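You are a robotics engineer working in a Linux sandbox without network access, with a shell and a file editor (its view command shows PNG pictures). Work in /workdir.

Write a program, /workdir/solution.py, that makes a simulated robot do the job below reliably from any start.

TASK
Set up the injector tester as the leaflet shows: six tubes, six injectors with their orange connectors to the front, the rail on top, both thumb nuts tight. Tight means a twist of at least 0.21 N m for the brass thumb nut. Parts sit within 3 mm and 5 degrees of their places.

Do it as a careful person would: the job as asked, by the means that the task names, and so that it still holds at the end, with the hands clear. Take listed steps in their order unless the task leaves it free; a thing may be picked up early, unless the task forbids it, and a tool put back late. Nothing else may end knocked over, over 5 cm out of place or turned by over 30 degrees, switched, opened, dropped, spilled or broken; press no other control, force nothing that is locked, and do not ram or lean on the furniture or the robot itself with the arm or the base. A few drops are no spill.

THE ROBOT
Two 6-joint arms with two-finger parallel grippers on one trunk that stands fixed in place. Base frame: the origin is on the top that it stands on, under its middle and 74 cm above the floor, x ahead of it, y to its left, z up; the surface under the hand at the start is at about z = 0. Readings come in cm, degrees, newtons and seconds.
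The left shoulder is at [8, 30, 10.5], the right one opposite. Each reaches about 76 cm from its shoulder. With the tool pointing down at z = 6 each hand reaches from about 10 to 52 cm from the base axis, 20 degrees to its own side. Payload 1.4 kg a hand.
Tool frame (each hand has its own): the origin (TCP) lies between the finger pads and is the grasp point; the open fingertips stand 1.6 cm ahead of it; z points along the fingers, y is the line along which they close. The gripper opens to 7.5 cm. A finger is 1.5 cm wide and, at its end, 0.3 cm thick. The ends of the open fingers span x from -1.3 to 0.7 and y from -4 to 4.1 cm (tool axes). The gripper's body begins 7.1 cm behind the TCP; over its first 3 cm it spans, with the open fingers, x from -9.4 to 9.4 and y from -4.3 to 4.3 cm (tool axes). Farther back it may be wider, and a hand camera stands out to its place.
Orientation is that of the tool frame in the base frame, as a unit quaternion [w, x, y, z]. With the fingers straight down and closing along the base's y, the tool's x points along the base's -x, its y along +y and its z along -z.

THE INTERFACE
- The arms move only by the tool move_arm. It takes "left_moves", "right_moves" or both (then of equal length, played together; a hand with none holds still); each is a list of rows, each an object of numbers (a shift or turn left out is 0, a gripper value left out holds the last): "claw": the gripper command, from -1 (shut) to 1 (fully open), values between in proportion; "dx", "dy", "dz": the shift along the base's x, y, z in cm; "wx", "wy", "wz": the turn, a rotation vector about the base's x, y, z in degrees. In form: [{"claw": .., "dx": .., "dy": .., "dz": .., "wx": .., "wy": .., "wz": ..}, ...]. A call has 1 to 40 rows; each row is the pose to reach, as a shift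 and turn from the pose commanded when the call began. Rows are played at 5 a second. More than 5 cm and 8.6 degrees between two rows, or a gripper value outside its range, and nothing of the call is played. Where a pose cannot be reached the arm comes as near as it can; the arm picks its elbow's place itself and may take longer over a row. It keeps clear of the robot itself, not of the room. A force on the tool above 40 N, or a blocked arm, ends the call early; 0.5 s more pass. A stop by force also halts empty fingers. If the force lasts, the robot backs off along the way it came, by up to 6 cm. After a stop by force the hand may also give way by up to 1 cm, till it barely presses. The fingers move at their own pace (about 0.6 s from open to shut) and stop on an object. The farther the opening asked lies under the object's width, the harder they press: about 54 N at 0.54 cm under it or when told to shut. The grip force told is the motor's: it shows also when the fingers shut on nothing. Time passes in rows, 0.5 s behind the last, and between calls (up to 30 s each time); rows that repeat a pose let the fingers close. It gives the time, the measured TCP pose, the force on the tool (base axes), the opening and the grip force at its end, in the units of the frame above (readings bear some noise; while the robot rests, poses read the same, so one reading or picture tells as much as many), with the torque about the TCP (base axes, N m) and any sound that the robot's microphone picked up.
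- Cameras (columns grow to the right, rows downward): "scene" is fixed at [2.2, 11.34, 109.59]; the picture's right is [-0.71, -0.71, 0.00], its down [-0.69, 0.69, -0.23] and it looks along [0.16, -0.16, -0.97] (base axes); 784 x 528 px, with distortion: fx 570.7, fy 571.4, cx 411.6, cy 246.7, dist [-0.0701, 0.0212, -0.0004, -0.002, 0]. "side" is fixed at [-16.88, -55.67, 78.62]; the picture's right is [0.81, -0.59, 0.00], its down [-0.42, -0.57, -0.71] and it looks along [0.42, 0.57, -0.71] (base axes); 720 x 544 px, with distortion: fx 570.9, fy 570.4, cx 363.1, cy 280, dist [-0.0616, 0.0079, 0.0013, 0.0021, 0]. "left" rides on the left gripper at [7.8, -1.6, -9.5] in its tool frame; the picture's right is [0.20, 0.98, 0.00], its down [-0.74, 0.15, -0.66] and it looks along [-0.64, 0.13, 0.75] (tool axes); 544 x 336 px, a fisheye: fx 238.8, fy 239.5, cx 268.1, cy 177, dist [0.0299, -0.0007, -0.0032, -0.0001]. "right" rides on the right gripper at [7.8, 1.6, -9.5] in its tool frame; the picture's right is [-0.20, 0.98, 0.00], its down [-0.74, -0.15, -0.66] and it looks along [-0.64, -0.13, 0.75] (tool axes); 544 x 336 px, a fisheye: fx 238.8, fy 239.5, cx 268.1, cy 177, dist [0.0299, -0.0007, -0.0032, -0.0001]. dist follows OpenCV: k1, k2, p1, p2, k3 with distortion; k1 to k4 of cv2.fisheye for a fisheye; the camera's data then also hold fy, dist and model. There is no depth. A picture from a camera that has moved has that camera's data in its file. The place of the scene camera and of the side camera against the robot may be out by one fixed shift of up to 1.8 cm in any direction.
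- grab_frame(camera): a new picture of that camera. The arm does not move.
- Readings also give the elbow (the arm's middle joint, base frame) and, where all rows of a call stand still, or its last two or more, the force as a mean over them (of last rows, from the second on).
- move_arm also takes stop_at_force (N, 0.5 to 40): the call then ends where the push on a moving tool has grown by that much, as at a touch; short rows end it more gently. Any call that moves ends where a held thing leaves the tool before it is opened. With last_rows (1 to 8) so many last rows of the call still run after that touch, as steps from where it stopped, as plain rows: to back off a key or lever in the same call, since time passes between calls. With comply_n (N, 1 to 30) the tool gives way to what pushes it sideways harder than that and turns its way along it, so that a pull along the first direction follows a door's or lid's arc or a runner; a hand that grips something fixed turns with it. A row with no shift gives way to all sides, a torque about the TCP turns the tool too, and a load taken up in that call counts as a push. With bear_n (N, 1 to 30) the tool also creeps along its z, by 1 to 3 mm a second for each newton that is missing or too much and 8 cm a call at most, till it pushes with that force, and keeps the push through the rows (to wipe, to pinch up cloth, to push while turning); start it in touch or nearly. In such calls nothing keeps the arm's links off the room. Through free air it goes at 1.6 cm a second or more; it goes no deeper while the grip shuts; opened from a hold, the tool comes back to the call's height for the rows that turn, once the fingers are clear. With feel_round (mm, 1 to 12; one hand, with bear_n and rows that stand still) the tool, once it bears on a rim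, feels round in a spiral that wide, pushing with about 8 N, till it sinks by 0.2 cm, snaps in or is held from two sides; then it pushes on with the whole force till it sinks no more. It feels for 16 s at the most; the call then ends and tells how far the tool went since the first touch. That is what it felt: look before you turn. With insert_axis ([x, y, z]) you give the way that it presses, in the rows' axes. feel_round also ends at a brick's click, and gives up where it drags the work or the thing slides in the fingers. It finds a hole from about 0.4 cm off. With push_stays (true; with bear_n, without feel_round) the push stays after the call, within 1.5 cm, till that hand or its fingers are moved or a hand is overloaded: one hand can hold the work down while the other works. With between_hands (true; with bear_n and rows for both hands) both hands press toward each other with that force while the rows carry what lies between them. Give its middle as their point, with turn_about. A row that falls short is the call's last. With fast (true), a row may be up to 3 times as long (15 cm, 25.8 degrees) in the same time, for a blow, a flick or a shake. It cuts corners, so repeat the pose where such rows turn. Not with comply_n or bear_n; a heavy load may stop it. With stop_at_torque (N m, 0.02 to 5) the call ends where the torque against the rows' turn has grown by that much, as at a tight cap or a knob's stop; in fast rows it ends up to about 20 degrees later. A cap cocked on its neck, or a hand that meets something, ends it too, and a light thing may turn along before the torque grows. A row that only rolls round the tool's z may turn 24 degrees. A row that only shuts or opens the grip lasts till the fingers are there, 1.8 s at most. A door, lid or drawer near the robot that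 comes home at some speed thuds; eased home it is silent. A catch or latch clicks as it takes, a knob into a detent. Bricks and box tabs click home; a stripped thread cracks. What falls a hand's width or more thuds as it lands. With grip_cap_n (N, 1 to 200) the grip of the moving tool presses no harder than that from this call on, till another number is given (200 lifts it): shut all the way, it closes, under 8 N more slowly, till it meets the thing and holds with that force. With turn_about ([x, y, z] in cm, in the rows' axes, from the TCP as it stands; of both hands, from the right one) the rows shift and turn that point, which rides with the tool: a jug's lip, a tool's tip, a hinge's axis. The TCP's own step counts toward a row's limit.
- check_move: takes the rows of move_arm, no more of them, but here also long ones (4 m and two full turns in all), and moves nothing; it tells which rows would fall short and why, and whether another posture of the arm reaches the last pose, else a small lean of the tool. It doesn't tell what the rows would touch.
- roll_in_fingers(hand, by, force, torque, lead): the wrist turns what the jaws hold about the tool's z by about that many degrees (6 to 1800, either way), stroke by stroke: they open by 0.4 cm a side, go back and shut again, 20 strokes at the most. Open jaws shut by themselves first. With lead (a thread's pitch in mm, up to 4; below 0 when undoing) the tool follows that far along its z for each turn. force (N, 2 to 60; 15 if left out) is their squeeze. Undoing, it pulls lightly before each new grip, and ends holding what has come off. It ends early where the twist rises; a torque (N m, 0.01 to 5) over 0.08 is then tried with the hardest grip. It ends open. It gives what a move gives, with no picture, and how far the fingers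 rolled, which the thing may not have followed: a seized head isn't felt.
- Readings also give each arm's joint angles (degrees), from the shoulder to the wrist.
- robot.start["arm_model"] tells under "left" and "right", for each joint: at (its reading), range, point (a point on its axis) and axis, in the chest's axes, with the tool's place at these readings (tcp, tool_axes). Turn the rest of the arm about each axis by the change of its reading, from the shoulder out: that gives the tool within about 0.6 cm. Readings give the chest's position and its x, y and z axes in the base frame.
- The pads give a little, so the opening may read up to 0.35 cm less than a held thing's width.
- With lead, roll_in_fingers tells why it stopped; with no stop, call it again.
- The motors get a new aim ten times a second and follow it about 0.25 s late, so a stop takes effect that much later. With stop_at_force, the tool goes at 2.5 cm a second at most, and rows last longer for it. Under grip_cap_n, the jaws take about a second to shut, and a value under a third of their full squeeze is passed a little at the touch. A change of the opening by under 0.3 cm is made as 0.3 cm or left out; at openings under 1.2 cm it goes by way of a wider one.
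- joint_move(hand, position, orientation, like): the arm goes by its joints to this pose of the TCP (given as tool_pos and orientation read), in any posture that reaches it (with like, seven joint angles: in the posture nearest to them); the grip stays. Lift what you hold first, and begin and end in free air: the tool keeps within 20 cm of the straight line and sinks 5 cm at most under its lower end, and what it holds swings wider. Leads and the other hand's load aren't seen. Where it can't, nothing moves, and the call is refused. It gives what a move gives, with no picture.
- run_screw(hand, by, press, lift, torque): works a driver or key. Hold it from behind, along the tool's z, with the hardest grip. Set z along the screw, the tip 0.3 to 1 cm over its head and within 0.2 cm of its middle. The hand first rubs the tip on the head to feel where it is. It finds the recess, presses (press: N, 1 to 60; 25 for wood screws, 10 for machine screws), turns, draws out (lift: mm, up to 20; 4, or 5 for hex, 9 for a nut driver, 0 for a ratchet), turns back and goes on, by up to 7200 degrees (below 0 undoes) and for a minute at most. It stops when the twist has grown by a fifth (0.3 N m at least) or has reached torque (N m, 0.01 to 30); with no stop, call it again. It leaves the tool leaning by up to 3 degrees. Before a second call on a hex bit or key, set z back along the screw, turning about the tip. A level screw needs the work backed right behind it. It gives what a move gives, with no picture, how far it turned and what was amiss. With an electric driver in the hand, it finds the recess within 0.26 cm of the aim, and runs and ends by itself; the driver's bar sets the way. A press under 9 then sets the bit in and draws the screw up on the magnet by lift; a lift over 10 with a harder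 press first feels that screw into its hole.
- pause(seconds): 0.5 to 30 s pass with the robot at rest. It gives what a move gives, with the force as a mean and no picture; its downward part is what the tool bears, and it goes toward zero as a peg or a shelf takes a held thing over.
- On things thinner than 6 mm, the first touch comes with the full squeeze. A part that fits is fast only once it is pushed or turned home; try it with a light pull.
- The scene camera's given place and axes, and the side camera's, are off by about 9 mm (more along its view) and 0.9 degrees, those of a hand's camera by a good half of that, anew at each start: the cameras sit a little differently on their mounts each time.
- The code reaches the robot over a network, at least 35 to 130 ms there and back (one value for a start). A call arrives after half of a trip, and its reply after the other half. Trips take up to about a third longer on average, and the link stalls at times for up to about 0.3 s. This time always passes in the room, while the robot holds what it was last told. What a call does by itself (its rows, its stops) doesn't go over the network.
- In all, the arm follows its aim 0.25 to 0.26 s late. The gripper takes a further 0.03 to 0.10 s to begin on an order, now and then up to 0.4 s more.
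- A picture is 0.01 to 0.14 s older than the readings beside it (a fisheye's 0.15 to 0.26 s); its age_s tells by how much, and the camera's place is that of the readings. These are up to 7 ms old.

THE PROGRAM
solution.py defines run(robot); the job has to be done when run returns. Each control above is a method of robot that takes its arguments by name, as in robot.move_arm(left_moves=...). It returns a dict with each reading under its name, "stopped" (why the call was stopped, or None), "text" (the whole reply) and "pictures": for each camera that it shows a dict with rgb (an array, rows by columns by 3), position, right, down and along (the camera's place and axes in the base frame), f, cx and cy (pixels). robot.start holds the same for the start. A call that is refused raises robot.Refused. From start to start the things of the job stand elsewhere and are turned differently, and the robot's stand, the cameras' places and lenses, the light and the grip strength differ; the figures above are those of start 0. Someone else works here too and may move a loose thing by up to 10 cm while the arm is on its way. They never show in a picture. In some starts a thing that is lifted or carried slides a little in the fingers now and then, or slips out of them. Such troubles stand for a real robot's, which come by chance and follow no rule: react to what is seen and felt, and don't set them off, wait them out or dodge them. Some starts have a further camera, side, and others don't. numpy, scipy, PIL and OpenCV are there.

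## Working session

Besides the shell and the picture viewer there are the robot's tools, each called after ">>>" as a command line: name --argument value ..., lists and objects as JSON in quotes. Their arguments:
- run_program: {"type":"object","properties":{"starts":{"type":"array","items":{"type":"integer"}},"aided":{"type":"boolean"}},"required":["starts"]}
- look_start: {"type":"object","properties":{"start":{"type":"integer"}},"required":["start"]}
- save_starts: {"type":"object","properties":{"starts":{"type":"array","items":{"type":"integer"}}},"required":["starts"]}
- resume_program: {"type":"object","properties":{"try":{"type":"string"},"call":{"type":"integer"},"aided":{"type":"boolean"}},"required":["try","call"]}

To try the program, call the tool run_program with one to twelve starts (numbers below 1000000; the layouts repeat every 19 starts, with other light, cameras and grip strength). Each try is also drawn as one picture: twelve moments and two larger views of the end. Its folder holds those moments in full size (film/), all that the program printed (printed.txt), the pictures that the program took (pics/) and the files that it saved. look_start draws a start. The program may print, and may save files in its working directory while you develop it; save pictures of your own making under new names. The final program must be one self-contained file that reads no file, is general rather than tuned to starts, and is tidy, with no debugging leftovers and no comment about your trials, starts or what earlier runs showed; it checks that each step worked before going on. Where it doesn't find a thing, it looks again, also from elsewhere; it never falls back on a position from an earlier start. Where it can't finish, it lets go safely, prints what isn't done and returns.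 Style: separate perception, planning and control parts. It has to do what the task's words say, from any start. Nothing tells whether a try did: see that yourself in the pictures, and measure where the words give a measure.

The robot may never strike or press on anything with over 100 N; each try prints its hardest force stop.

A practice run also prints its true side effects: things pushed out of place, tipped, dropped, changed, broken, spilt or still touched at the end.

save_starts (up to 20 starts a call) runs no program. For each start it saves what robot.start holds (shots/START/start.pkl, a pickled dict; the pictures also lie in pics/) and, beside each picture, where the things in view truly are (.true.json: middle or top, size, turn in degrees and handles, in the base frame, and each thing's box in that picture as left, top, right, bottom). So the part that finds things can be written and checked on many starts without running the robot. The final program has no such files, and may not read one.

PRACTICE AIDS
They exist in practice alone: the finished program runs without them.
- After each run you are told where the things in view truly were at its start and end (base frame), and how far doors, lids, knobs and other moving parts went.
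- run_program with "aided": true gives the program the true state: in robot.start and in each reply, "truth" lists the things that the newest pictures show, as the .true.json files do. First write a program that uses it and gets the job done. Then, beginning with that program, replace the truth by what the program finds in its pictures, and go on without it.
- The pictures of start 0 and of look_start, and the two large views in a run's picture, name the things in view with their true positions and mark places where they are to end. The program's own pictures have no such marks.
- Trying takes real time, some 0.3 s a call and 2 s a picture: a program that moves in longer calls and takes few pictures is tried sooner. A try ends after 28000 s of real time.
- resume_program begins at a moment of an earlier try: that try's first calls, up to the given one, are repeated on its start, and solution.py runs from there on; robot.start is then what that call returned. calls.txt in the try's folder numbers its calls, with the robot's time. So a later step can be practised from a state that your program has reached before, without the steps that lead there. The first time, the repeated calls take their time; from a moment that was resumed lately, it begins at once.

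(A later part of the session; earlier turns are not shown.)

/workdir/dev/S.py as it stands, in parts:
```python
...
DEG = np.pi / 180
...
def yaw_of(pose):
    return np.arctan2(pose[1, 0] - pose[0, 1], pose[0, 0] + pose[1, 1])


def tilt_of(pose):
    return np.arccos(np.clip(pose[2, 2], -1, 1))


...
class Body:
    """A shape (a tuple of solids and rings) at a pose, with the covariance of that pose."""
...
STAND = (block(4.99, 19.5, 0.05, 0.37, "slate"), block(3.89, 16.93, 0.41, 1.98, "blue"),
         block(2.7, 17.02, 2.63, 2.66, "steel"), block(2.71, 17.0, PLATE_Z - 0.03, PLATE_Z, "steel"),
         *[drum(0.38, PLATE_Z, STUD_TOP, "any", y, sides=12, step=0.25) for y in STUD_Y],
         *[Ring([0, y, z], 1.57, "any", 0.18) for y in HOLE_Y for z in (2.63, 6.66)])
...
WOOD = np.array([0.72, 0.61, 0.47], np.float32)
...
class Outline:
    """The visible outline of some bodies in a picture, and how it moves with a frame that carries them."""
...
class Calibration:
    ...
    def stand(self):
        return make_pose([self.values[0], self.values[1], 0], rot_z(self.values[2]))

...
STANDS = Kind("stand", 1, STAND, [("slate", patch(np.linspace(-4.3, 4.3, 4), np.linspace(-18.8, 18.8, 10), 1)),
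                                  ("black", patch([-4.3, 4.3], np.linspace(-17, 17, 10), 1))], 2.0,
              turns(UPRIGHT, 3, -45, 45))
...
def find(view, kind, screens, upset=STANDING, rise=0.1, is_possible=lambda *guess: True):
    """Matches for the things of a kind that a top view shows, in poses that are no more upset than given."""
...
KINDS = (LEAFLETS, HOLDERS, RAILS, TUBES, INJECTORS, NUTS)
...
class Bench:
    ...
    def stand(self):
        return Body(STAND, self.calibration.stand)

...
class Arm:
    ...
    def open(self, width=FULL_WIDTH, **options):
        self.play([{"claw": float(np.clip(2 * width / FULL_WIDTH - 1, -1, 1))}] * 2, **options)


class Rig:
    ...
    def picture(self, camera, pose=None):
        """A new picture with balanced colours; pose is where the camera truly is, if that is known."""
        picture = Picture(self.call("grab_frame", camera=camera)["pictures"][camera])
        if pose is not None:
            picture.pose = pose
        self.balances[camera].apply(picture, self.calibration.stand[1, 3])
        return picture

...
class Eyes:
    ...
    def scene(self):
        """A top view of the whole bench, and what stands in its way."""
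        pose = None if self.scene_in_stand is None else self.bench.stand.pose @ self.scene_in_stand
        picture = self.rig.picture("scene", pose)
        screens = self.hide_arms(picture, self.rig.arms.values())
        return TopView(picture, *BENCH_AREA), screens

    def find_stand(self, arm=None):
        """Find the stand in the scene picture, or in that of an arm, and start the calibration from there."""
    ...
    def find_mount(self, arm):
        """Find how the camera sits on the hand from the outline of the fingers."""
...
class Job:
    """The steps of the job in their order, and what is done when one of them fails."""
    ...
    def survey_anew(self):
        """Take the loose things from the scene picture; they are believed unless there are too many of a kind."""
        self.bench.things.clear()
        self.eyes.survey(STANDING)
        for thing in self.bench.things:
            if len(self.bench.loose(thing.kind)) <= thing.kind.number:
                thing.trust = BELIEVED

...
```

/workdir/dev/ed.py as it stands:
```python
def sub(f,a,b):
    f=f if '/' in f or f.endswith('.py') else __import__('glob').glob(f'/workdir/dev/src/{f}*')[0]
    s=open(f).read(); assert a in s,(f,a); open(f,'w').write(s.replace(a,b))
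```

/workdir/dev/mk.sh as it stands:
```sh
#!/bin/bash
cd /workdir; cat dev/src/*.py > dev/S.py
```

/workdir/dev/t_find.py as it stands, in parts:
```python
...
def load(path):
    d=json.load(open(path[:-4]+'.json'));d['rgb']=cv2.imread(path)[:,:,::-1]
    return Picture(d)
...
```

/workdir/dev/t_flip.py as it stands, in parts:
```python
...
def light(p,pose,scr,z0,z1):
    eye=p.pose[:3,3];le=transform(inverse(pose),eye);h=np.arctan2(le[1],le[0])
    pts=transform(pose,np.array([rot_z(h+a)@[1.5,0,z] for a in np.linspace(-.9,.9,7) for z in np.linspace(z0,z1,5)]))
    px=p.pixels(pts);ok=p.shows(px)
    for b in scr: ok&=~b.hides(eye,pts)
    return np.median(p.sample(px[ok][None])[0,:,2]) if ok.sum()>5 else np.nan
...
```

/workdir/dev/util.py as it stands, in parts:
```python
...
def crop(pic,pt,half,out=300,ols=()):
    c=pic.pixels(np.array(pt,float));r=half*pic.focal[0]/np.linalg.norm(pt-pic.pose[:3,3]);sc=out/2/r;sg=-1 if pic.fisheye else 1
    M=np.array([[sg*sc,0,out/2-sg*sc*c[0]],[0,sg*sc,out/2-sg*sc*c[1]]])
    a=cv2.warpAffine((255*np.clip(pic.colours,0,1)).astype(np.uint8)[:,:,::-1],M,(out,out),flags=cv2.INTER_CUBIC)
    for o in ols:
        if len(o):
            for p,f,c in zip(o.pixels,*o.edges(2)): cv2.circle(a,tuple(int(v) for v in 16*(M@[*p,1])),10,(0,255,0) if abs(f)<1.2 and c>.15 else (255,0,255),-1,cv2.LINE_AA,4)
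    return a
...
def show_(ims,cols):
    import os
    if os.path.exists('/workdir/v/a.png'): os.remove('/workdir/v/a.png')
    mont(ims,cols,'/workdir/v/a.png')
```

>>> save_starts --starts '[1000,1001,1002,1003,1004,1005,1006,1007,1008,1009,1010,1011,1012,1013,1014,1015,1016,1017,1018,1019]'

```text
shots/1000: start.pkl, pics/000_scene.true.json, pics/000_right.true.json, pics/000_left.true.json, pics/000_side.true.json
shots/1001: start.pkl, pics/000_scene.true.json, pics/000_right.true.json, pics/000_left.true.json, pics/000_side.true.json
shots/1002: start.pkl, pics/000_scene.true.json, pics/000_right.true.json, pics/000_left.true.json, pics/000_side.true.json
shots/1003: start.pkl, pics/000_scene.true.json, pics/000_right.true.json, pics/000_left.true.json, pics/000_side.true.json
shots/1004: start.pkl, pics/000_scene.true.json, pics/000_right.true.json, pics/000_left.true.json, pics/000_side.true.json
shots/1005: start.pkl, pics/000_scene.true.json, pics/000_right.true.json, pics/000_left.true.json, pics/000_side.true.json
shots/1006: start.pkl, pics/000_scene.true.json, pics/000_right.true.json, pics/000_left.true.json, pics/000_side.true.json
shots/1007: start.pkl, pics/000_scene.true.json, pics/000_right.true.json, pics/000_left.true.json, pics/000_side.true.json
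shots/1008: start.pkl, pics/000_scene.true.json, pics/000_right.true.json, pics/000_left.true.json, pics/000_side.true.json
shots/1009: start.pkl, pics/000_scene.true.json, pics/000_right.true.json, pics/000_left.true.json, pics/000_side.true.json
shots/1010: start.pkl, pics/000_scene.true.json, pics/000_right.true.json, pics/000_left.true.json, pics/000_side.true.json
shots/1011: start.pkl, pics/000_scene.true.json, pics/000_right.true.json, pics/000_left.true.json, pics/000_side.true.json
shots/1012: start.pkl, pics/000_scene.true.json, pics/000_right.true.json, pics/000_left.true.json, pics/000_side.true.json
shots/1013: start.pkl, pics/000_scene.true.json, pics/000_right.true.json, pics/000_left.true.json, pics/000_side.true.json
shots/1014: start.pkl, pics/000_scene.true.json, pics/000_right.true.json, pics/000_left.true.json, pics/000_side.true.json
shots/1015: start.pkl, pics/000_scene.true.json, pics/000_right.true.json, pics/000_left.true.json, pics/000_side.true.json
shots/1016: start.pkl, pics/000_scene.true.json, pics/000_right.true.json, pics/000_left.true.json, pics/000_side.true.json
shots/1017: start.pkl, pics/000_scene.true.json, pics/000_right.true.json, pics/000_left.true.json, pics/000_side.true.json
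shots/1018: start.pkl, pics/000_scene.true.json, pics/000_right.true.json, pics/000_left.true.json, pics/000_side.true.json
shots/1019: start.pkl, pics/000_scene.true.json, pics/000_right.true.json, pics/000_left.true.json, pics/000_side.true.json
```

>>> save_starts --starts '[1020,1021,1022,1023,1024,1025,1026,1027,1028,1029,1030,1031,1032,1033,1034,1035,1036,1037,1038,1039]'

```text
shots/1020: start.pkl, pics/000_scene.true.json, pics/000_right.true.json, pics/000_left.true.json, pics/000_side.true.json
shots/1021: start.pkl, pics/000_scene.true.json, pics/000_right.true.json, pics/000_left.true.json, pics/000_side.true.json
shots/1022: start.pkl, pics/000_scene.true.json, pics/000_right.true.json, pics/000_left.true.json, pics/000_side.true.json
shots/1023: start.pkl, pics/000_scene.true.json, pics/000_right.true.json, pics/000_left.true.json, pics/000_side.true.json
shots/1024: start.pkl, pics/000_scene.true.json, pics/000_right.true.json, pics/000_left.true.json, pics/000_side.true.json
shots/1025: start.pkl, pics/000_scene.true.json, pics/000_right.true.json, pics/000_left.true.json, pics/000_side.true.json
shots/1026: start.pkl, pics/000_scene.true.json, pics/000_right.true.json, pics/000_left.true.json, pics/000_side.true.json
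shots/1027: start.pkl, pics/000_scene.true.json, pics/000_right.true.json, pics/000_left.true.json, pics/000_side.true.json
shots/1028: start.pkl, pics/000_scene.true.json, pics/000_right.true.json, pics/000_left.true.json, pics/000_side.true.json
shots/1029: start.pkl, pics/000_scene.true.json, pics/000_right.true.json, pics/000_left.true.json, pics/000_side.true.json
shots/1030: start.pkl, pics/000_scene.true.json, pics/000_right.true.json, pics/000_left.true.json, pics/000_side.true.json
shots/1031: start.pkl, pics/000_scene.true.json, pics/000_right.true.json, pics/000_left.true.json, pics/000_side.true.json
shots/1032: start.pkl, pics/000_scene.true.json, pics/000_right.true.json, pics/000_left.true.json, pics/000_side.true.json
shots/1033: start.pkl, pics/000_scene.true.json, pics/000_right.true.json, pics/000_left.true.json, pics/000_side.true.json
shots/1034: start.pkl, pics/000_scene.true.json, pics/000_right.true.json, pics/000_left.true.json, pics/000_side.true.json
shots/1035: start.pkl, pics/000_scene.true.json, pics/000_right.true.json, pics/000_left.true.json, pics/000_side.true.json
shots/1036: start.pkl, pics/000_scene.true.json, pics/000_right.true.json, pics/000_left.true.json, pics/000_side.true.json
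shots/1037: start.pkl, pics/000_scene.true.json, pics/000_right.true.json, pics/000_left.true.json, pics/000_side.true.json
shots/1038: start.pkl, pics/000_scene.true.json, pics/000_right.true.json, pics/000_left.true.json, pics/000_side.true.json
shots/1039: start.pkl, pics/000_scene.true.json, pics/000_right.true.json, pics/000_left.true.json, pics/000_side.true.json
```

>>> save_starts --starts '[1040,1041,1042,1043,1044,1045,1046,1047,1048,1049,1050,1051,1052,1053,1054,1055,1056,1057,1058,1059]'

```text
shots/1040: start.pkl, pics/000_scene.true.json, pics/000_right.true.json, pics/000_left.true.json, pics/000_side.true.json
shots/1041: start.pkl, pics/000_scene.true.json, pics/000_right.true.json, pics/000_left.true.json, pics/000_side.true.json
shots/1042: start.pkl, pics/000_scene.true.json, pics/000_right.true.json, pics/000_left.true.json, pics/000_side.true.json
shots/1043: start.pkl, pics/000_scene.true.json, pics/000_right.true.json, pics/000_left.true.json, pics/000_side.true.json
shots/1044: start.pkl, pics/000_scene.true.json, pics/000_right.true.json, pics/000_left.true.json, pics/000_side.true.json
shots/1045: start.pkl, pics/000_scene.true.json, pics/000_right.true.json, pics/000_left.true.json, pics/000_side.true.json
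shots/1046: start.pkl, pics/000_scene.true.json, pics/000_right.true.json, pics/000_left.true.json, pics/000_side.true.json
shots/1047: start.pkl, pics/000_scene.true.json, pics/000_right.true.json, pics/000_left.true.json, pics/000_side.true.json
shots/1048: start.pkl, pics/000_scene.true.json, pics/000_right.true.json, pics/000_left.true.json, pics/000_side.true.json
shots/1049: start.pkl, pics/000_scene.true.json, pics/000_right.true.json, pics/000_left.true.json, pics/000_side.true.json
shots/1050: start.pkl, pics/000_scene.true.json, pics/000_right.true.json, pics/000_left.true.json, pics/000_side.true.json
shots/1051: start.pkl, pics/000_scene.true.json, pics/000_right.true.json, pics/000_left.true.json, pics/000_side.true.json
shots/1052: start.pkl, pics/000_scene.true.json, pics/000_right.true.json, pics/000_left.true.json, pics/000_side.true.json
shots/1053: start.pkl, pics/000_scene.true.json, pics/000_right.true.json, pics/000_left.true.json, pics/000_side.true.json
shots/1054: start.pkl, pics/000_scene.true.json, pics/000_right.true.json, pics/000_left.true.json, pics/000_side.true.json
shots/1055: start.pkl, pics/000_scene.true.json, pics/000_right.true.json, pics/000_left.true.json, pics/000_side.true.json
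shots/1056: start.pkl, pics/000_scene.true.json, pics/000_right.true.json, pics/000_left.true.json, pics/000_side.true.json
shots/1057: start.pkl, pics/000_scene.true.json, pics/000_right.true.json, pics/000_left.true.json, pics/000_side.true.json
shots/1058: start.pkl, pics/000_scene.true.json, pics/000_right.true.json, pics/000_left.true.json, pics/000_side.true.json
shots/1059: start.pkl, pics/000_scene.true.json, pics/000_right.true.json, pics/000_left.true.json, pics/000_side.true.json
```

>>> save_starts --starts '[1060,1061,1062,1063,1064,1065,1066,1067,1068,1069,1070,1071,1072,1073,1074,1075,1076,1077,1078,1079]'

```text
shots/1060: start.pkl, pics/000_scene.true.json, pics/000_right.true.json, pics/000_left.true.json, pics/000_side.true.json
shots/1061: start.pkl, pics/000_scene.true.json, pics/000_right.true.json, pics/000_left.true.json, pics/000_side.true.json
shots/1062: start.pkl, pics/000_scene.true.json, pics/000_right.true.json, pics/000_left.true.json, pics/000_side.true.json
shots/1063: start.pkl, pics/000_scene.true.json, pics/000_right.true.json, pics/000_left.true.json, pics/000_side.true.json
shots/1064: start.pkl, pics/000_scene.true.json, pics/000_right.true.json, pics/000_left.true.json, pics/000_side.true.json
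shots/1065: start.pkl, pics/000_scene.true.json, pics/000_right.true.json, pics/000_left.true.json, pics/000_side.true.json
shots/1066: start.pkl, pics/000_scene.true.json, pics/000_right.true.json, pics/000_left.true.json, pics/000_side.true.json
shots/1067: start.pkl, pics/000_scene.true.json, pics/000_right.true.json, pics/000_left.true.json, pics/000_side.true.json
shots/1068: start.pkl, pics/000_scene.true.json, pics/000_right.true.json, pics/000_left.true.json, pics/000_side.true.json
shots/1069: start.pkl, pics/000_scene.true.json, pics/000_right.true.json, pics/000_left.true.json, pics/000_side.true.json
shots/1070: start.pkl, pics/000_scene.true.json, pics/000_right.true.json, pics/000_left.true.json, pics/000_side.true.json
shots/1071: start.pkl, pics/000_scene.true.json, pics/000_right.true.json, pics/000_left.true.json, pics/000_side.true.json
shots/1072: start.pkl, pics/000_scene.true.json, pics/000_right.true.json, pics/000_left.true.json, pics/000_side.true.json
shots/1073: start.pkl, pics/000_scene.true.json, pics/000_right.true.json, pics/000_left.true.json, pics/000_side.true.json
shots/1074: start.pkl, pics/000_scene.true.json, pics/000_right.true.json, pics/000_left.true.json, pics/000_side.true.json
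shots/1075: start.pkl, pics/000_scene.true.json, pics/000_right.true.json, pics/000_left.true.json, pics/000_side.true.json
shots/1076: start.pkl, pics/000_scene.true.json, pics/000_right.true.json, pics/000_left.true.json, pics/000_side.true.json
shots/1077: start.pkl, pics/000_scene.true.json, pics/000_right.true.json, pics/000_left.true.json, pics/000_side.true.json
shots/1078: start.pkl, pics/000_scene.true.json, pics/000_right.true.json, pics/000_left.true.json, pics/000_side.true.json
shots/1079: start.pkl, pics/000_scene.true.json, pics/000_right.true.json, pics/000_left.true.json, pics/000_side.true.json
```

>>> save_starts --starts '[1080,1081,1082,1083,1084,1085,1086,1087,1088,1089,1090,1091,1092,1093,1094,1095,1096,1097,1098,1099]'

```text
shots/1080: start.pkl, pics/000_scene.true.json, pics/000_right.true.json, pics/000_left.true.json, pics/000_side.true.json
shots/1081: start.pkl, pics/000_scene.true.json, pics/000_right.true.json, pics/000_left.true.json, pics/000_side.true.json
shots/1082: start.pkl, pics/000_scene.true.json, pics/000_right.true.json, pics/000_left.true.json, pics/000_side.true.json
shots/1083: start.pkl, pics/000_scene.true.json, pics/000_right.true.json, pics/000_left.true.json, pics/000_side.true.json
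shots/1084: start.pkl, pics/000_scene.true.json, pics/000_right.true.json, pics/000_left.true.json, pics/000_side.true.json
shots/1085: start.pkl, pics/000_scene.true.json, pics/000_right.true.json, pics/000_left.true.json, pics/000_side.true.json
shots/1086: start.pkl, pics/000_scene.true.json, pics/000_right.true.json, pics/000_left.true.json, pics/000_side.true.json
shots/1087: start.pkl, pics/000_scene.true.json, pics/000_right.true.json, pics/000_left.true.json, pics/000_side.true.json
shots/1088: start.pkl, pics/000_scene.true.json, pics/000_right.true.json, pics/000_left.true.json, pics/000_side.true.json
shots/1089: start.pkl, pics/000_scene.true.json, pics/000_right.true.json, pics/000_left.true.json, pics/000_side.true.json
shots/1090: start.pkl, pics/000_scene.true.json, pics/000_right.true.json, pics/000_left.true.json, pics/000_side.true.json
shots/1091: start.pkl, pics/000_scene.true.json, pics/000_right.true.json, pics/000_left.true.json, pics/000_side.true.json
shots/1092: start.pkl, pics/000_scene.true.json, pics/000_right.true.json, pics/000_left.true.json, pics/000_side.true.json
shots/1093: start.pkl, pics/000_scene.true.json, pics/000_right.true.json, pics/000_left.true.json, pics/000_side.true.json
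shots/1094: start.pkl, pics/000_scene.true.json, pics/000_right.true.json, pics/000_left.true.json, pics/000_side.true.json
shots/1095: start.pkl, pics/000_scene.true.json, pics/000_right.true.json, pics/000_left.true.json, pics/000_side.true.json
shots/1096: start.pkl, pics/000_scene.true.json, pics/000_right.true.json, pics/000_left.true.json, pics/000_side.true.json
shots/1097: start.pkl, pics/000_scene.true.json, pics/000_right.true.json, pics/000_left.true.json, pics/000_side.true.json
shots/1098: start.pkl, pics/000_scene.true.json, pics/000_right.true.json, pics/000_left.true.json, pics/000_side.true.json
shots/1099: start.pkl, pics/000_scene.true.json, pics/000_right.true.json, pics/000_left.true.json, pics/000_side.true.json
```

>>> save_starts --starts '[1100,1101,1102,1103,1104,1105,1106,1107,1108,1109,1110,1111,1112,1113,1114,1115,1116,1117,1118,1119]'

```text
shots/1100: start.pkl, pics/000_scene.true.json, pics/000_right.true.json, pics/000_left.true.json, pics/000_side.true.json
shots/1101: start.pkl, pics/000_scene.true.json, pics/000_right.true.json, pics/000_left.true.json, pics/000_side.true.json
shots/1102: start.pkl, pics/000_scene.true.json, pics/000_right.true.json, pics/000_left.true.json, pics/000_side.true.json
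shots/1103: start.pkl, pics/000_scene.true.json, pics/000_right.true.json, pics/000_left.true.json, pics/000_side.true.json
shots/1104: start.pkl, pics/000_scene.true.json, pics/000_right.true.json, pics/000_left.true.json, pics/000_side.true.json
shots/1105: start.pkl, pics/000_scene.true.json, pics/000_right.true.json, pics/000_left.true.json, pics/000_side.true.json
shots/1106: start.pkl, pics/000_scene.true.json, pics/000_right.true.json, pics/000_left.true.json, pics/000_side.true.json
shots/1107: start.pkl, pics/000_scene.true.json, pics/000_right.true.json, pics/000_left.true.json, pics/000_side.true.json
shots/1108: start.pkl, pics/000_scene.true.json, pics/000_right.true.json, pics/000_left.true.json, pics/000_side.true.json
shots/1109: start.pkl, pics/000_scene.true.json, pics/000_right.true.json, pics/000_left.true.json, pics/000_side.true.json
shots/1110: start.pkl, pics/000_scene.true.json, pics/000_right.true.json, pics/000_left.true.json, pics/000_side.true.json
shots/1111: start.pkl, pics/000_scene.true.json, pics/000_right.true.json, pics/000_left.true.json, pics/000_side.true.json
shots/1112: start.pkl, pics/000_scene.true.json, pics/000_right.true.json, pics/000_left.true.json, pics/000_side.true.json
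shots/1113: start.pkl, pics/000_scene.true.json, pics/000_right.true.json, pics/000_left.true.json, pics/000_side.true.json
shots/1114: start.pkl, pics/000_scene.true.json, pics/000_right.true.json, pics/000_left.true.json, pics/000_side.true.json
shots/1115: start.pkl, pics/000_scene.true.json, pics/000_right.true.json, pics/000_left.true.json, pics/000_side.true.json
shots/1116: start.pkl, pics/000_scene.true.json, pics/000_right.true.json, pics/000_left.true.json, pics/000_side.true.json
shots/1117: start.pkl, pics/000_scene.true.json, pics/000_right.true.json, pics/000_left.true.json, pics/000_side.true.json
shots/1118: start.pkl, pics/000_scene.true.json, pics/000_right.true.json, pics/000_left.true.json, pics/000_side.true.json
shots/1119: start.pkl, pics/000_scene.true.json, pics/000_right.true.json, pics/000_left.true.json, pics/000_side.true.json
```

>>> save_starts --starts '[1120,1121,1122,1123,1124,1125,1126,1127,1128,1129,1130,1131,1132,1133,1134,1135,1136,1137,1138,1139]'

```text
shots/1120: start.pkl, pics/000_scene.true.json, pics/000_right.true.json, pics/000_left.true.json, pics/000_side.true.json
shots/1121: start.pkl, pics/000_scene.true.json, pics/000_right.true.json, pics/000_left.true.json, pics/000_side.true.json
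shots/1122: start.pkl, pics/000_scene.true.json, pics/000_right.true.json, pics/000_left.true.json, pics/000_side.true.json
shots/1123: start.pkl, pics/000_scene.true.json, pics/000_right.true.json, pics/000_left.true.json, pics/000_side.true.json
shots/1124: start.pkl, pics/000_scene.true.json, pics/000_right.true.json, pics/000_left.true.json, pics/000_side.true.json
shots/1125: start.pkl, pics/000_scene.true.json, pics/000_right.true.json, pics/000_left.true.json, pics/000_side.true.json
shots/1126: start.pkl, pics/000_scene.true.json, pics/000_right.true.json, pics/000_left.true.json, pics/000_side.true.json
shots/1127: start.pkl, pics/000_scene.true.json, pics/000_right.true.json, pics/000_left.true.json, pics/000_side.true.json
shots/1128: start.pkl, pics/000_scene.true.json, pics/000_right.true.json, pics/000_left.true.json, pics/000_side.true.json
shots/1129: start.pkl, pics/000_scene.true.json, pics/000_right.true.json, pics/000_left.true.json, pics/000_side.true.json
shots/1130: start.pkl, pics/000_scene.true.json, pics/000_right.true.json, pics/000_left.true.json, pics/000_side.true.json
shots/1131: start.pkl, pics/000_scene.true.json, pics/000_right.true.json, pics/000_left.true.json, pics/000_side.true.json
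shots/1132: start.pkl, pics/000_scene.true.json, pics/000_right.true.json, pics/000_left.true.json, pics/000_side.true.json
shots/1133: start.pkl, pics/000_scene.true.json, pics/000_right.true.json, pics/000_left.true.json, pics/000_side.true.json
shots/1134: start.pkl, pics/000_scene.true.json, pics/000_right.true.json, pics/000_left.true.json, pics/000_side.true.json
shots/1135: start.pkl, pics/000_scene.true.json, pics/000_right.true.json, pics/000_left.true.json, pics/000_side.true.json
shots/1136: start.pkl, pics/000_scene.true.json, pics/000_right.true.json, pics/000_left.true.json, pics/000_side.true.json
shots/1137: start.pkl, pics/000_scene.true.json, pics/000_right.true.json, pics/000_left.true.json, pics/000_side.true.json
shots/1138: start.pkl, pics/000_scene.true.json, pics/000_right.true.json, pics/000_left.true.json, pics/000_side.true.json
shots/1139: start.pkl, pics/000_scene.true.json, pics/000_right.true.json, pics/000_left.true.json, pics/000_side.true.json
```

>>> save_starts --starts '[1140,1141,1142,1143,1144,1145,1146,1147,1148,1149,1150,1151,1152,1153,1154,1155,1156,1157,1158,225]'

```text
shots/1140: start.pkl, pics/000_scene.true.json, pics/000_right.true.json, pics/000_left.true.json, pics/000_side.true.json
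shots/1141: start.pkl, pics/000_scene.true.json, pics/000_right.true.json, pics/000_left.true.json, pics/000_side.true.json
shots/1142: start.pkl, pics/000_scene.true.json, pics/000_right.true.json, pics/000_left.true.json, pics/000_side.true.json
shots/1143: start.pkl, pics/000_scene.true.json, pics/000_right.true.json, pics/000_left.true.json, pics/000_side.true.json
shots/1144: start.pkl, pics/000_scene.true.json, pics/000_right.true.json, pics/000_left.true.json, pics/000_side.true.json
shots/1145: start.pkl, pics/000_scene.true.json, pics/000_right.true.json, pics/000_left.true.json, pics/000_side.true.json
shots/1146: start.pkl, pics/000_scene.true.json, pics/000_right.true.json, pics/000_left.true.json, pics/000_side.true.json
shots/1147: start.pkl, pics/000_scene.true.json, pics/000_right.true.json, pics/000_left.true.json, pics/000_side.true.json
shots/1148: start.pkl, pics/000_scene.true.json, pics/000_right.true.json, pics/000_left.true.json, pics/000_side.true.json
shots/1149: start.pkl, pics/000_scene.true.json, pics/000_right.true.json, pics/000_left.true.json, pics/000_side.true.json
shots/1150: start.pkl, pics/000_scene.true.json, pics/000_right.true.json, pics/000_left.true.json, pics/000_side.true.json
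shots/1151: start.pkl, pics/000_scene.true.json, pics/000_right.true.json, pics/000_left.true.json, pics/000_side.true.json
shots/1152: start.pkl, pics/000_scene.true.json, pics/000_right.true.json, pics/000_left.true.json, pics/000_side.true.json
shots/1153: start.pkl, pics/000_scene.true.json, pics/000_right.true.json, pics/000_left.true.json, pics/000_side.true.json
shots/1154: start.pkl, pics/000_scene.true.json, pics/000_right.true.json, pics/000_left.true.json, pics/000_side.true.json
shots/1155: start.pkl, pics/000_scene.true.json, pics/000_right.true.json, pics/000_left.true.json, pics/000_side.true.json
shots/1156: start.pkl, pics/000_scene.true.json, pics/000_right.true.json, pics/000_left.true.json, pics/000_side.true.json
shots/1157: start.pkl, pics/000_scene.true.json, pics/000_right.true.json, pics/000_left.true.json, pics/000_side.true.json
shots/1158: start.pkl, pics/000_scene.true.json, pics/000_right.true.json, pics/000_left.true.json, pics/000_side.true.json
shots/225: start.pkl, pics/000_scene.true.json, pics/000_right.true.json, pics/000_left.true.json, pics/000_side.true.json
```

```bash
cd /workdir/dev; cat src/57_bench.py; cat off.py | head -60
```

```text
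# ======================================================================================
# Perception: what is known about the bench
# ======================================================================================

SEAT_Z = {TUBES: FLOOR_Z, INJECTORS: 10.4, RAILS: 16.0, NUTS: 19.3}
RAIL_TOP = 18.58
KINDS = (LEAFLETS, HOLDERS, RAILS, TUBES, INJECTORS, NUTS)
# The least quality of a match for a thing that is found in a top view, and for one that is seen again from near.
FOUND = {LEAFLETS: 0.55, HOLDERS: 0.55, RAILS: 0.8, TUBES: 0.68, INJECTORS: 0.62, NUTS: 0.72}
SEEN_AGAIN = {LEAFLETS: 0.55, HOLDERS: 0.5, RAILS: 0.58, TUBES: 0.62, INJECTORS: 0.67, NUTS: 0.68}
DOUBTED, BELIEVED, CONFIRMED = range(3)


def is_seen(kind, match, lenience=0.0):
    return match.quality >= SEEN_AGAIN[kind] - lenience and match.share > 0.3


class Thing(Body):
    """A loose thing of some kind, and how far its pose is trusted."""

    def __init__(self, kind, pose, trust=DOUBTED):
        super().__init__(kind.shape, pose)
        self.kind, self.trust = kind, trust

    @property
    def middle(self):
        return transform(self.pose, self.kind.middle)

    def is_like(self, other):
        return cdist(self.surface[::2], other.surface).min(1).max() < 2.0

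    def is_in_line(self, picture, other):
        """Whether two things would show in the same place of a picture."""
        ray = unit(self.middle - picture.pose[:3, 3])
        return np.linalg.norm(np.cross(ray, other.middle - self.middle)) < max(1.8, 0.2 * self.kind.size)


def between_pads(pose):
    """The pose in the tool frame into which the pads press a round part from a given pose in that frame."""
    held = transform(inverse(pose), [0, 0, 0.5]) * UP
    turn = Rotation.from_rotvec(np.cross(pose[:3, 2], unit(pose[:3, 2] * [1, 0, 1]))).as_matrix() @ pose[:3, :3]
    return make_pose(transform(pose, held) * [1, 0, 1] - turn @ held, turn)


class Bench:
    """The stand, the parts that are in place in it, and the loose things around it."""

    def __init__(self, calibration):
        self.calibration = calibration
        self.things = []
        self.placed = {}

    @property
    def stand(self):
        return Body(STAND, self.calibration.stand)

    def seat(self, kind, slot):
        """The pose of a part that is in its place."""
        y = 0.0 if kind is RAILS else STUD_Y[slot] if kind is NUTS else HOLE_Y[slot]
        return self.calibration.stand @ make_pose([0, y, SEAT_Z[kind]])

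    def part(self, kind, slot):
        return Body(kind.shape, self.calibration.stand @ self.placed[kind, slot])

    def put(self, kind, slot, rise=0.0):
        self.placed[kind, slot] = shifted(inverse(self.calibration.stand) @ self.seat(kind, slot), rise * UP)

    def loosen(self, kind, slot, pose):
        """Count a placed part as a loose thing at a pose, or as lost if there is none."""
        del self.placed[kind, slot]
        if pose is not None:
            self.things.append(Thing(kind, pose, CONFIRMED))

    def has_twin(self, thing):
        """Whether a thing is only another sighting of one that is trusted."""
        return any(other.trust != DOUBTED and np.linalg.norm(other.middle - thing.middle) < 1.3
                   for other in self.loose(thing.kind) if other is not thing)

    def is_in_stand(self, pose):
        x, y, z = transform(inverse(self.calibration.stand), pose[:3, 3])
        return abs(x) < 2.5 and abs(y) < 17 and z > 1.5 and abs(pose[2, 2]) > 0.92

    def occupants(self, kind, pose):
        """The loose things of a kind that are in the way of another one at a pose."""
        return [thing for thing in self.loose(kind) if thing.distance(Body(kind.shape, pose).surface).min() < 0.2]

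    def loose(self, kind):
        return [thing for thing in self.things if thing.kind is kind]

    def bodies(self, *without):
        """All but the stand, and but some loose things or (kind, slot) pairs."""
        return ([self.part(*key) for key in self.placed if key not in without]
                + [thing for thing in self.things if thing not in without])

    def obstacles(self, *without):
        return [self.stand] + self.bodies(*without)

    def landmarks(self):
        """The stand and the parts that it holds in known poses, and the keys of these parts."""
        keys = [key for key in self.placed if key[0] is not NUTS]
        return [self.stand] + [self.part(*key) for key in keys], keys

    def missing(self):
        """The kinds of which fewer things are known than there are."""
        return [kind for kind in KINDS if len(self.loose(kind)) + sum(k is kind for k, _ in self.placed) < kind.number]

    def is_possible(self, kind, pose, upset):
        """Whether a thing can rest at a pose: not inside a big thing, not in the air, and not propped on nothing."""
        body = Body(kind.shape, pose)
        big = [self.stand] + [thing for thing in self.things if thing.kind in KINDS[:min(2, KINDS.index(kind))]]
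        if any(other.distance(transform(pose, kind.core)).min() < 0 for other in big):
            return False
        supports = big if body.bottom > 1 else self.obstacles() if upset == PROPPED else None
        return supports is None or any(other.distance(body.surface).min() < 0.8 for other in supports)

    def matches(self, view, screens, kind, upset, rise=0.1, near=None):
        """The good matches for the things of a kind in a top view, or for those near a point; the best come first."""
        def is_wanted(kind, pose, level):
            return ((near is None or np.linalg.norm((transform(pose, kind.middle) - near)[:2]) < 2.2 + 0.08 * kind.size)
                    and self.is_possible(kind, pose, level))

        hiding = screens + self.obstacles(*[t for t in self.things if t.kind is kind or t.kind is not LEAFLETS])
        return sorted((match for match in find(view, kind, hiding, upset, rise, is_wanted)
                       if match.quality >= FOUND[kind] and match.share > 0.4), key=lambda match: -match.quality)

    def take_in(self, view, screens, kinds, upset, rise=0.1):
        """Add the things that a top view shows and that are new, and doubt those that it lacks."""
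        for kind in kinds:
            shown = [Thing(kind, self.part(*key).pose) for key in self.placed if key[0] is kind]
            for match in self.matches(view, screens, kind, upset, rise):
                new = Thing(kind, match.pose)
                if (len(shown) < kind.number + (kind.number > 1)
                        and not any(new.is_in_line(view.picture, other) for other in shown)):
                    shown.append(new)
                    if not any(new.is_like(known) for known in self.loose(kind)):
                        self.things.append(new)
            for thing in self.loose(kind):
                if not any(thing.is_like(other) for other in shown) and self.is_gone(view.picture, thing, screens):
                    thing.trust = DOUBTED

    def is_gone(self, picture, thing, screens):
        match = fit_body(picture, thing.shape, thing.pose, on_bench(thing.pose, 0.5, 3),
                         screens + self.obstacles(thing))
        return match.share > 0.7 and match.quality < FOUND[thing.kind] - 0.15


# offline: bench from a state, sights from logged pictures
from world import *
import S
K={k.name:k for k in KINDS}
S.note=lambda *a:None;S.tw=tw;S.overlay=lambda *a:None;S.tr=lambda *a:None
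def pz(p): return np.r_[p[:3,3],yaw_of(p)/DEG,tilt_of(p)/DEG]
S.pz=pz
def ax(p):
    z=p[:3,2];return np.r_[p[:3,3].round(1),round(np.arctan2(z[1],z[0])/DEG),round(tilt_of(p)/DEG),round(np.arctan2(p[2,1],-p[2,0])/DEG)]
def bench_at(run,call):
    f=[f for f in sorted(glob.glob(f'/workdir/runs/{run}/state*.pkl')) if int(f[-8:-4])<=call][-1];s=pickle.load(open(f,'rb'))
    b=Bench(Calibration());b.calibration.__dict__.update(s['cal']);b.placed={(K[k],i):p for (k,i),p in s['placed'].items()};b.things=[Thing(K[t[0]],t[1],t[2]) for t in s['things']]
    return b
def sight_at(F,call):
    f=[f for f in F if f['call']==call][-1];p,_,s=fitpic(f);g=[x for x in s if len(x.shape)==8]
    return Sight(p,g,g[-1].pose,spread(.1,.3))
```

```bash
cd /workdir/dev; python3 - <<'E'
from ed import sub
sub('30','        if self.tint is None:\n            self.tint = max(','        if self.tint is None:\n            self.tint = max(')
E
python3 -c "
import json;d=json.load(open('../shots/1000/pics/000_scene.true.json'));print(str(d)[:500])"
cat > t_light.py <<'E'
import os;os.environ['OMP_NUM_THREADS']='1';os.environ['OPENBLAS_NUM_THREADS']='1'
from util import *
import S,sys
from multiprocessing import Pool
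cv2.setNumThreads(1)
NOTES=[]
S.note=lambda *a:NOTES.append(a);S.tw=tw;S.overlay=lambda *a:None;S.tr=lambda *a:None
S.pz=lambda p: np.r_[p[:3,3],yaw_of(p)/DEG,tilt_of(p)/DEG]
class Fake:
    class Refused(Exception): pass
    def __init__(s,n): s.start=pickle.load(open(f'/workdir/shots/{n}/start.pkl','rb'))
    def grab_frame(s,camera): return {'pictures':{camera:s.start['pictures'][camera]}}
def one(n):
    rb=Fake(n);job=Job(rb);o={'n':n};NOTES.clear()
    for h,arm in job.rig.arms.items():
        job.eyes.find_mount(arm);o[h+'_q']=NOTES[-1][1]
    view,screens=job.eyes.scene()
    m=max(find(view,STANDS,screens,rise=1.0),key=lambda m:m.quality*m.count,default=None)
    o['stand']=(m.quality,m.share,m.pose) if m else (0,0,None)
    if job.eyes.find_stand():
        job.survey_anew();o['things']=[(t.kind.name,t.middle,t.pose) for t in job.bench.things]
    for c,b in job.rig.balances.items():
        a=np.asarray(rb.start['pictures'][c]['rgb'],np.float32)/255;g=a.mean(-1)[40:-40,100:-100]
        hp=g-cv2.GaussianBlur(g,(0,0),1.5);gr=lambda x:np.hypot(cv2.Sobel(x,-1,1,0),cv2.Sobel(x,-1,0,1))
        g1,g2=gr(g),gr(cv2.GaussianBlur(g,(0,0),2));k=g2>np.percentile(g2,98)
        o[c]=dict(tint=b.tint,wood=WOOD/b.gains,noise=np.median(abs(hp))*b.gains.mean(),sharp=np.percentile(g1[k]/g2[k],80))
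    return o
if __name__=='__main__':
    ns=[int(a) for a in sys.argv[1:]] or sorted(int(d) for d in os.listdir('/workdir/shots') if d.isdigit())
    with Pool(2) as P: R=P.map(one,ns,1)
    pickle.dump(R,open('/tmp/light.pkl' if len(sys.argv)<2 else '/tmp/light1.pkl','wb'));print(len(R))
E
./mk.sh; time python3 t_light.py
```

```text
{'time_s': 0.0, 'things': [{'name': 'measuring tube', 'centre': [22.8, 33.6, 5.0], 'size': [3.0, 3.0, 10.0], 'yaw': -119.0, 'tilt': 0, 'foot_top_z': [0.0, 10.0], 'box': [429, 365, 446, 388]}, {'name': 'fuel injector', 'centre': [25.0, -27.0, 4.0], 'size': [1.9, 3.4, 6.8], 'yaw': -55.0, 'tilt': 0, 'foot_top_z': [0.6, 7.4], 'box': [353, 121, 367, 139]}, {'name': 'measuring tube', 'centre': [41.2, 31.2, 5.0], 'size': [3.0, 3.0, 10.0], 'yaw': -98.0, 'tilt': 0, 'foot_top_z': [0.0, 10.0]}, {'name': 'f
179
real	8m12.087s
user	15m41.070s
sys	0m11.228s
```

```bash
cd /workdir/dev; cat > t_light2.py <<'E'
from util import *
R=pickle.load(open('/tmp/light.pkl','rb'))
def ext(name,f,k=6,both=True):
    v=sorted((round(float(x),3),f"{r['n']}{c}") for r in R for c,x in f(r));print(name,'med',v[len(v)//2][0],'low',*[f'{b}:{a}' for a,b in v[:k]],*(['high']+[f'{b}:{a}' for a,b in v[-k:]] if both else []))
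C=('scene','left','right')
ext('stand q',lambda r:[(f"(L{r['n']%19},sh{r['stand'][1]:.1f})",r['stand'][0])],12,False)
ext('mount q',lambda r:[(h[0],r[h+'_q']) for h in C[1:]],10,False)
ext('r/g',lambda r:[(c[0],r[c]['tint'][0]) for c in C]);ext('g/b',lambda r:[(c[0],r[c]['tint'][1]) for c in C])
ext('bright',lambda r:[(c[0],r[c]['wood'][1]) for c in C])
for cs in (C[:1],C[1:]):
    ext('noise',lambda r:[(c[0],100*r[c]['noise']) for c in cs]);ext('sharp',lambda r:[(c[0],r[c]['sharp']) for c in cs])
NM={'measuring tube':'tube','fuel injector':'injector'}
miss=collections.Counter();false=[];worst=[]
for r in R:
    T=json.load(open(f"../shots/{r['n']}/pics/000_scene.true.json"))['things']
    if 'things' not in r: continue
    m=0
    for t in T:
        k=next((k.name for k in KINDS[2:] if k.name in t['name']),None)
        if k and 'holder' not in t['name'] and 'box' in t:
            ok=any(n==k and np.linalg.norm(p[:2]-t['centre'][:2])<2.8 for n,p,_ in r['things']);miss[k,ok]+=1;m+=not ok
    worst.append((m,r['n']))
    false+=[(r['n'],n) for n,p,_ in r['things'] if n not in('leaflet','holder') and not any(n in t['name'] and np.linalg.norm(p[:2]-t['centre'][:2])<3.5 for t in T)]
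print(sorted(miss.items()));print(sorted(worst)[-12:]);print(len(false),collections.Counter(f[0] for f in false).most_common(12))
E
python3 t_light2.py
```

```text
stand q med 0.823 low 1137(L16,sh1.0):0.571 1043(L17,sh0.8):0.661 1063(L18,sh0.8):0.686 1082(L18,sh0.8):0.692 1120(L18,sh0.9):0.701 1002(L14,sh0.9):0.708 1045(L0,sh1.0):0.712 11(L11,sh1.0):0.713 1127(L6,sh0.7):0.715 12(L12,sh1.0):0.717 1153(L13,sh1.0):0.719 1006(L18,sh0.8):0.721
mount q med 0.92 low 18r:0.792 1044r:0.822 13r:0.828 1001r:0.833 1096r:0.833 1002l:0.836 1154l:0.838 1058r:0.839 1039r:0.844 1078l:0.845
r/g med 0.126 low 225s:-0.008 1150s:0.017 1139r:0.024 1092l:0.029 1089l:0.033 1150r:0.034 high 1073r:0.209 1071r:0.211 1042l:0.217 1055l:0.228 1145l:0.229 1004r:0.345
g/b med 0.219 low 225s:0.089 1065l:0.114 1113l:0.118 1065s:0.132 1138s:0.137 1127s:0.14 high 1042r:0.31 1086r:0.311 1028s:0.312 1040r:0.319 1010l:0.328 1004r:0.34
bright med 0.546 low 1151s:0.368 1113s:0.391 1042l:0.402 1063l:0.403 1124s:0.409 1055l:0.412 high 1062r:0.73 1061r:0.734 1044s:0.743 1092l:0.743 1094r:0.821 225l:0.872
noise med 0.651 low 1093s:0.442 1048s:0.454 1062s:0.457 1044s:0.471 1004s:0.484 1005s:0.495 high 1042s:1.125 1124s:1.156 1045s:1.17 1033s:1.174 1151s:1.196 13s:1.199
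sharp med 2.644 low 17s:2.264 1152s:2.288 1119s:2.326 1083s:2.328 1063s:2.33 1043s:2.337 high 1061s:2.911 1003s:2.915 1023s:2.932 1136s:2.951 1101s:2.959 2s:2.963
noise med 0.522 low 1006r:0.301 1094r:0.315 1058l:0.321 1096l:0.325 1158r:0.327 1082r:0.332 high 1076l:0.963 1002r:0.97 1003l:0.977 1063l:1.023 1059r:1.033 1042l:1.048
sharp med 2.336 low 1121l:1.797 1089r:1.814 1104l:1.84 1104r:1.867 1011l:1.871 1066l:1.905 high 1037r:2.796 1059r:2.797 1110r:2.798 2r:2.801 1152r:2.804 1031r:2.827
[(('injector', False), 320), (('injector', True), 742), (('rail', False), 40), (('rail', True), 139), (('thumb nut', False), 89), (('thumb nut', True), 239), (('tube', False), 313), (('tube', True), 645)]
[(12, 8), (12, 1034), (12, 1045), (12, 1050), (12, 1070), (13, 1030), (13, 1132), (14, 1072), (14, 1137), (15, 1088), (15, 1095), (15, 1107)]
134 [(1088, 11), (1137, 10), (1030, 9), (1062, 9), (1107, 9), (1045, 7), (1103, 7), (1095, 6), (1034, 5), (1070, 5), (1028, 4), (1050, 4)]
```

```bash
cd /workdir/dev; cat > t_light3.py <<'E'
from t_light import *
ims=[]
for n,c in [(1137,'scene'),(1004,'right'),(225,'left'),(1094,'right'),(1042,'left'),(1121,'left')]:
    job=Job(Fake(n));p=job.rig.picture(c)
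    if c=='scene':
        job.eyes.find_stand();P=job.bench.stand.pose;o=Outline(p,[Body(STAND,P)],[],P)
        a=np.vstack([crop(p,P[:3,3]+[0,0,3],22,560)[200:360],crop(p,P[:3,3]+[0,0,3],22,560,[o])[200:360]])
    else:
        a=np.hstack([p.raw[:,:272],p.colours[:,272:]]);a=cv2.resize((255*np.clip(a,0,1)).astype(np.uint8)[:,:,::-1],(560,320))
    cv2.putText(a,f'{n} {c}',(5,15),0,.5,(0,255,0));ims.append(a)
show_(ims,2)
E
python3 t_light3.py
```

```text
(no output)
```

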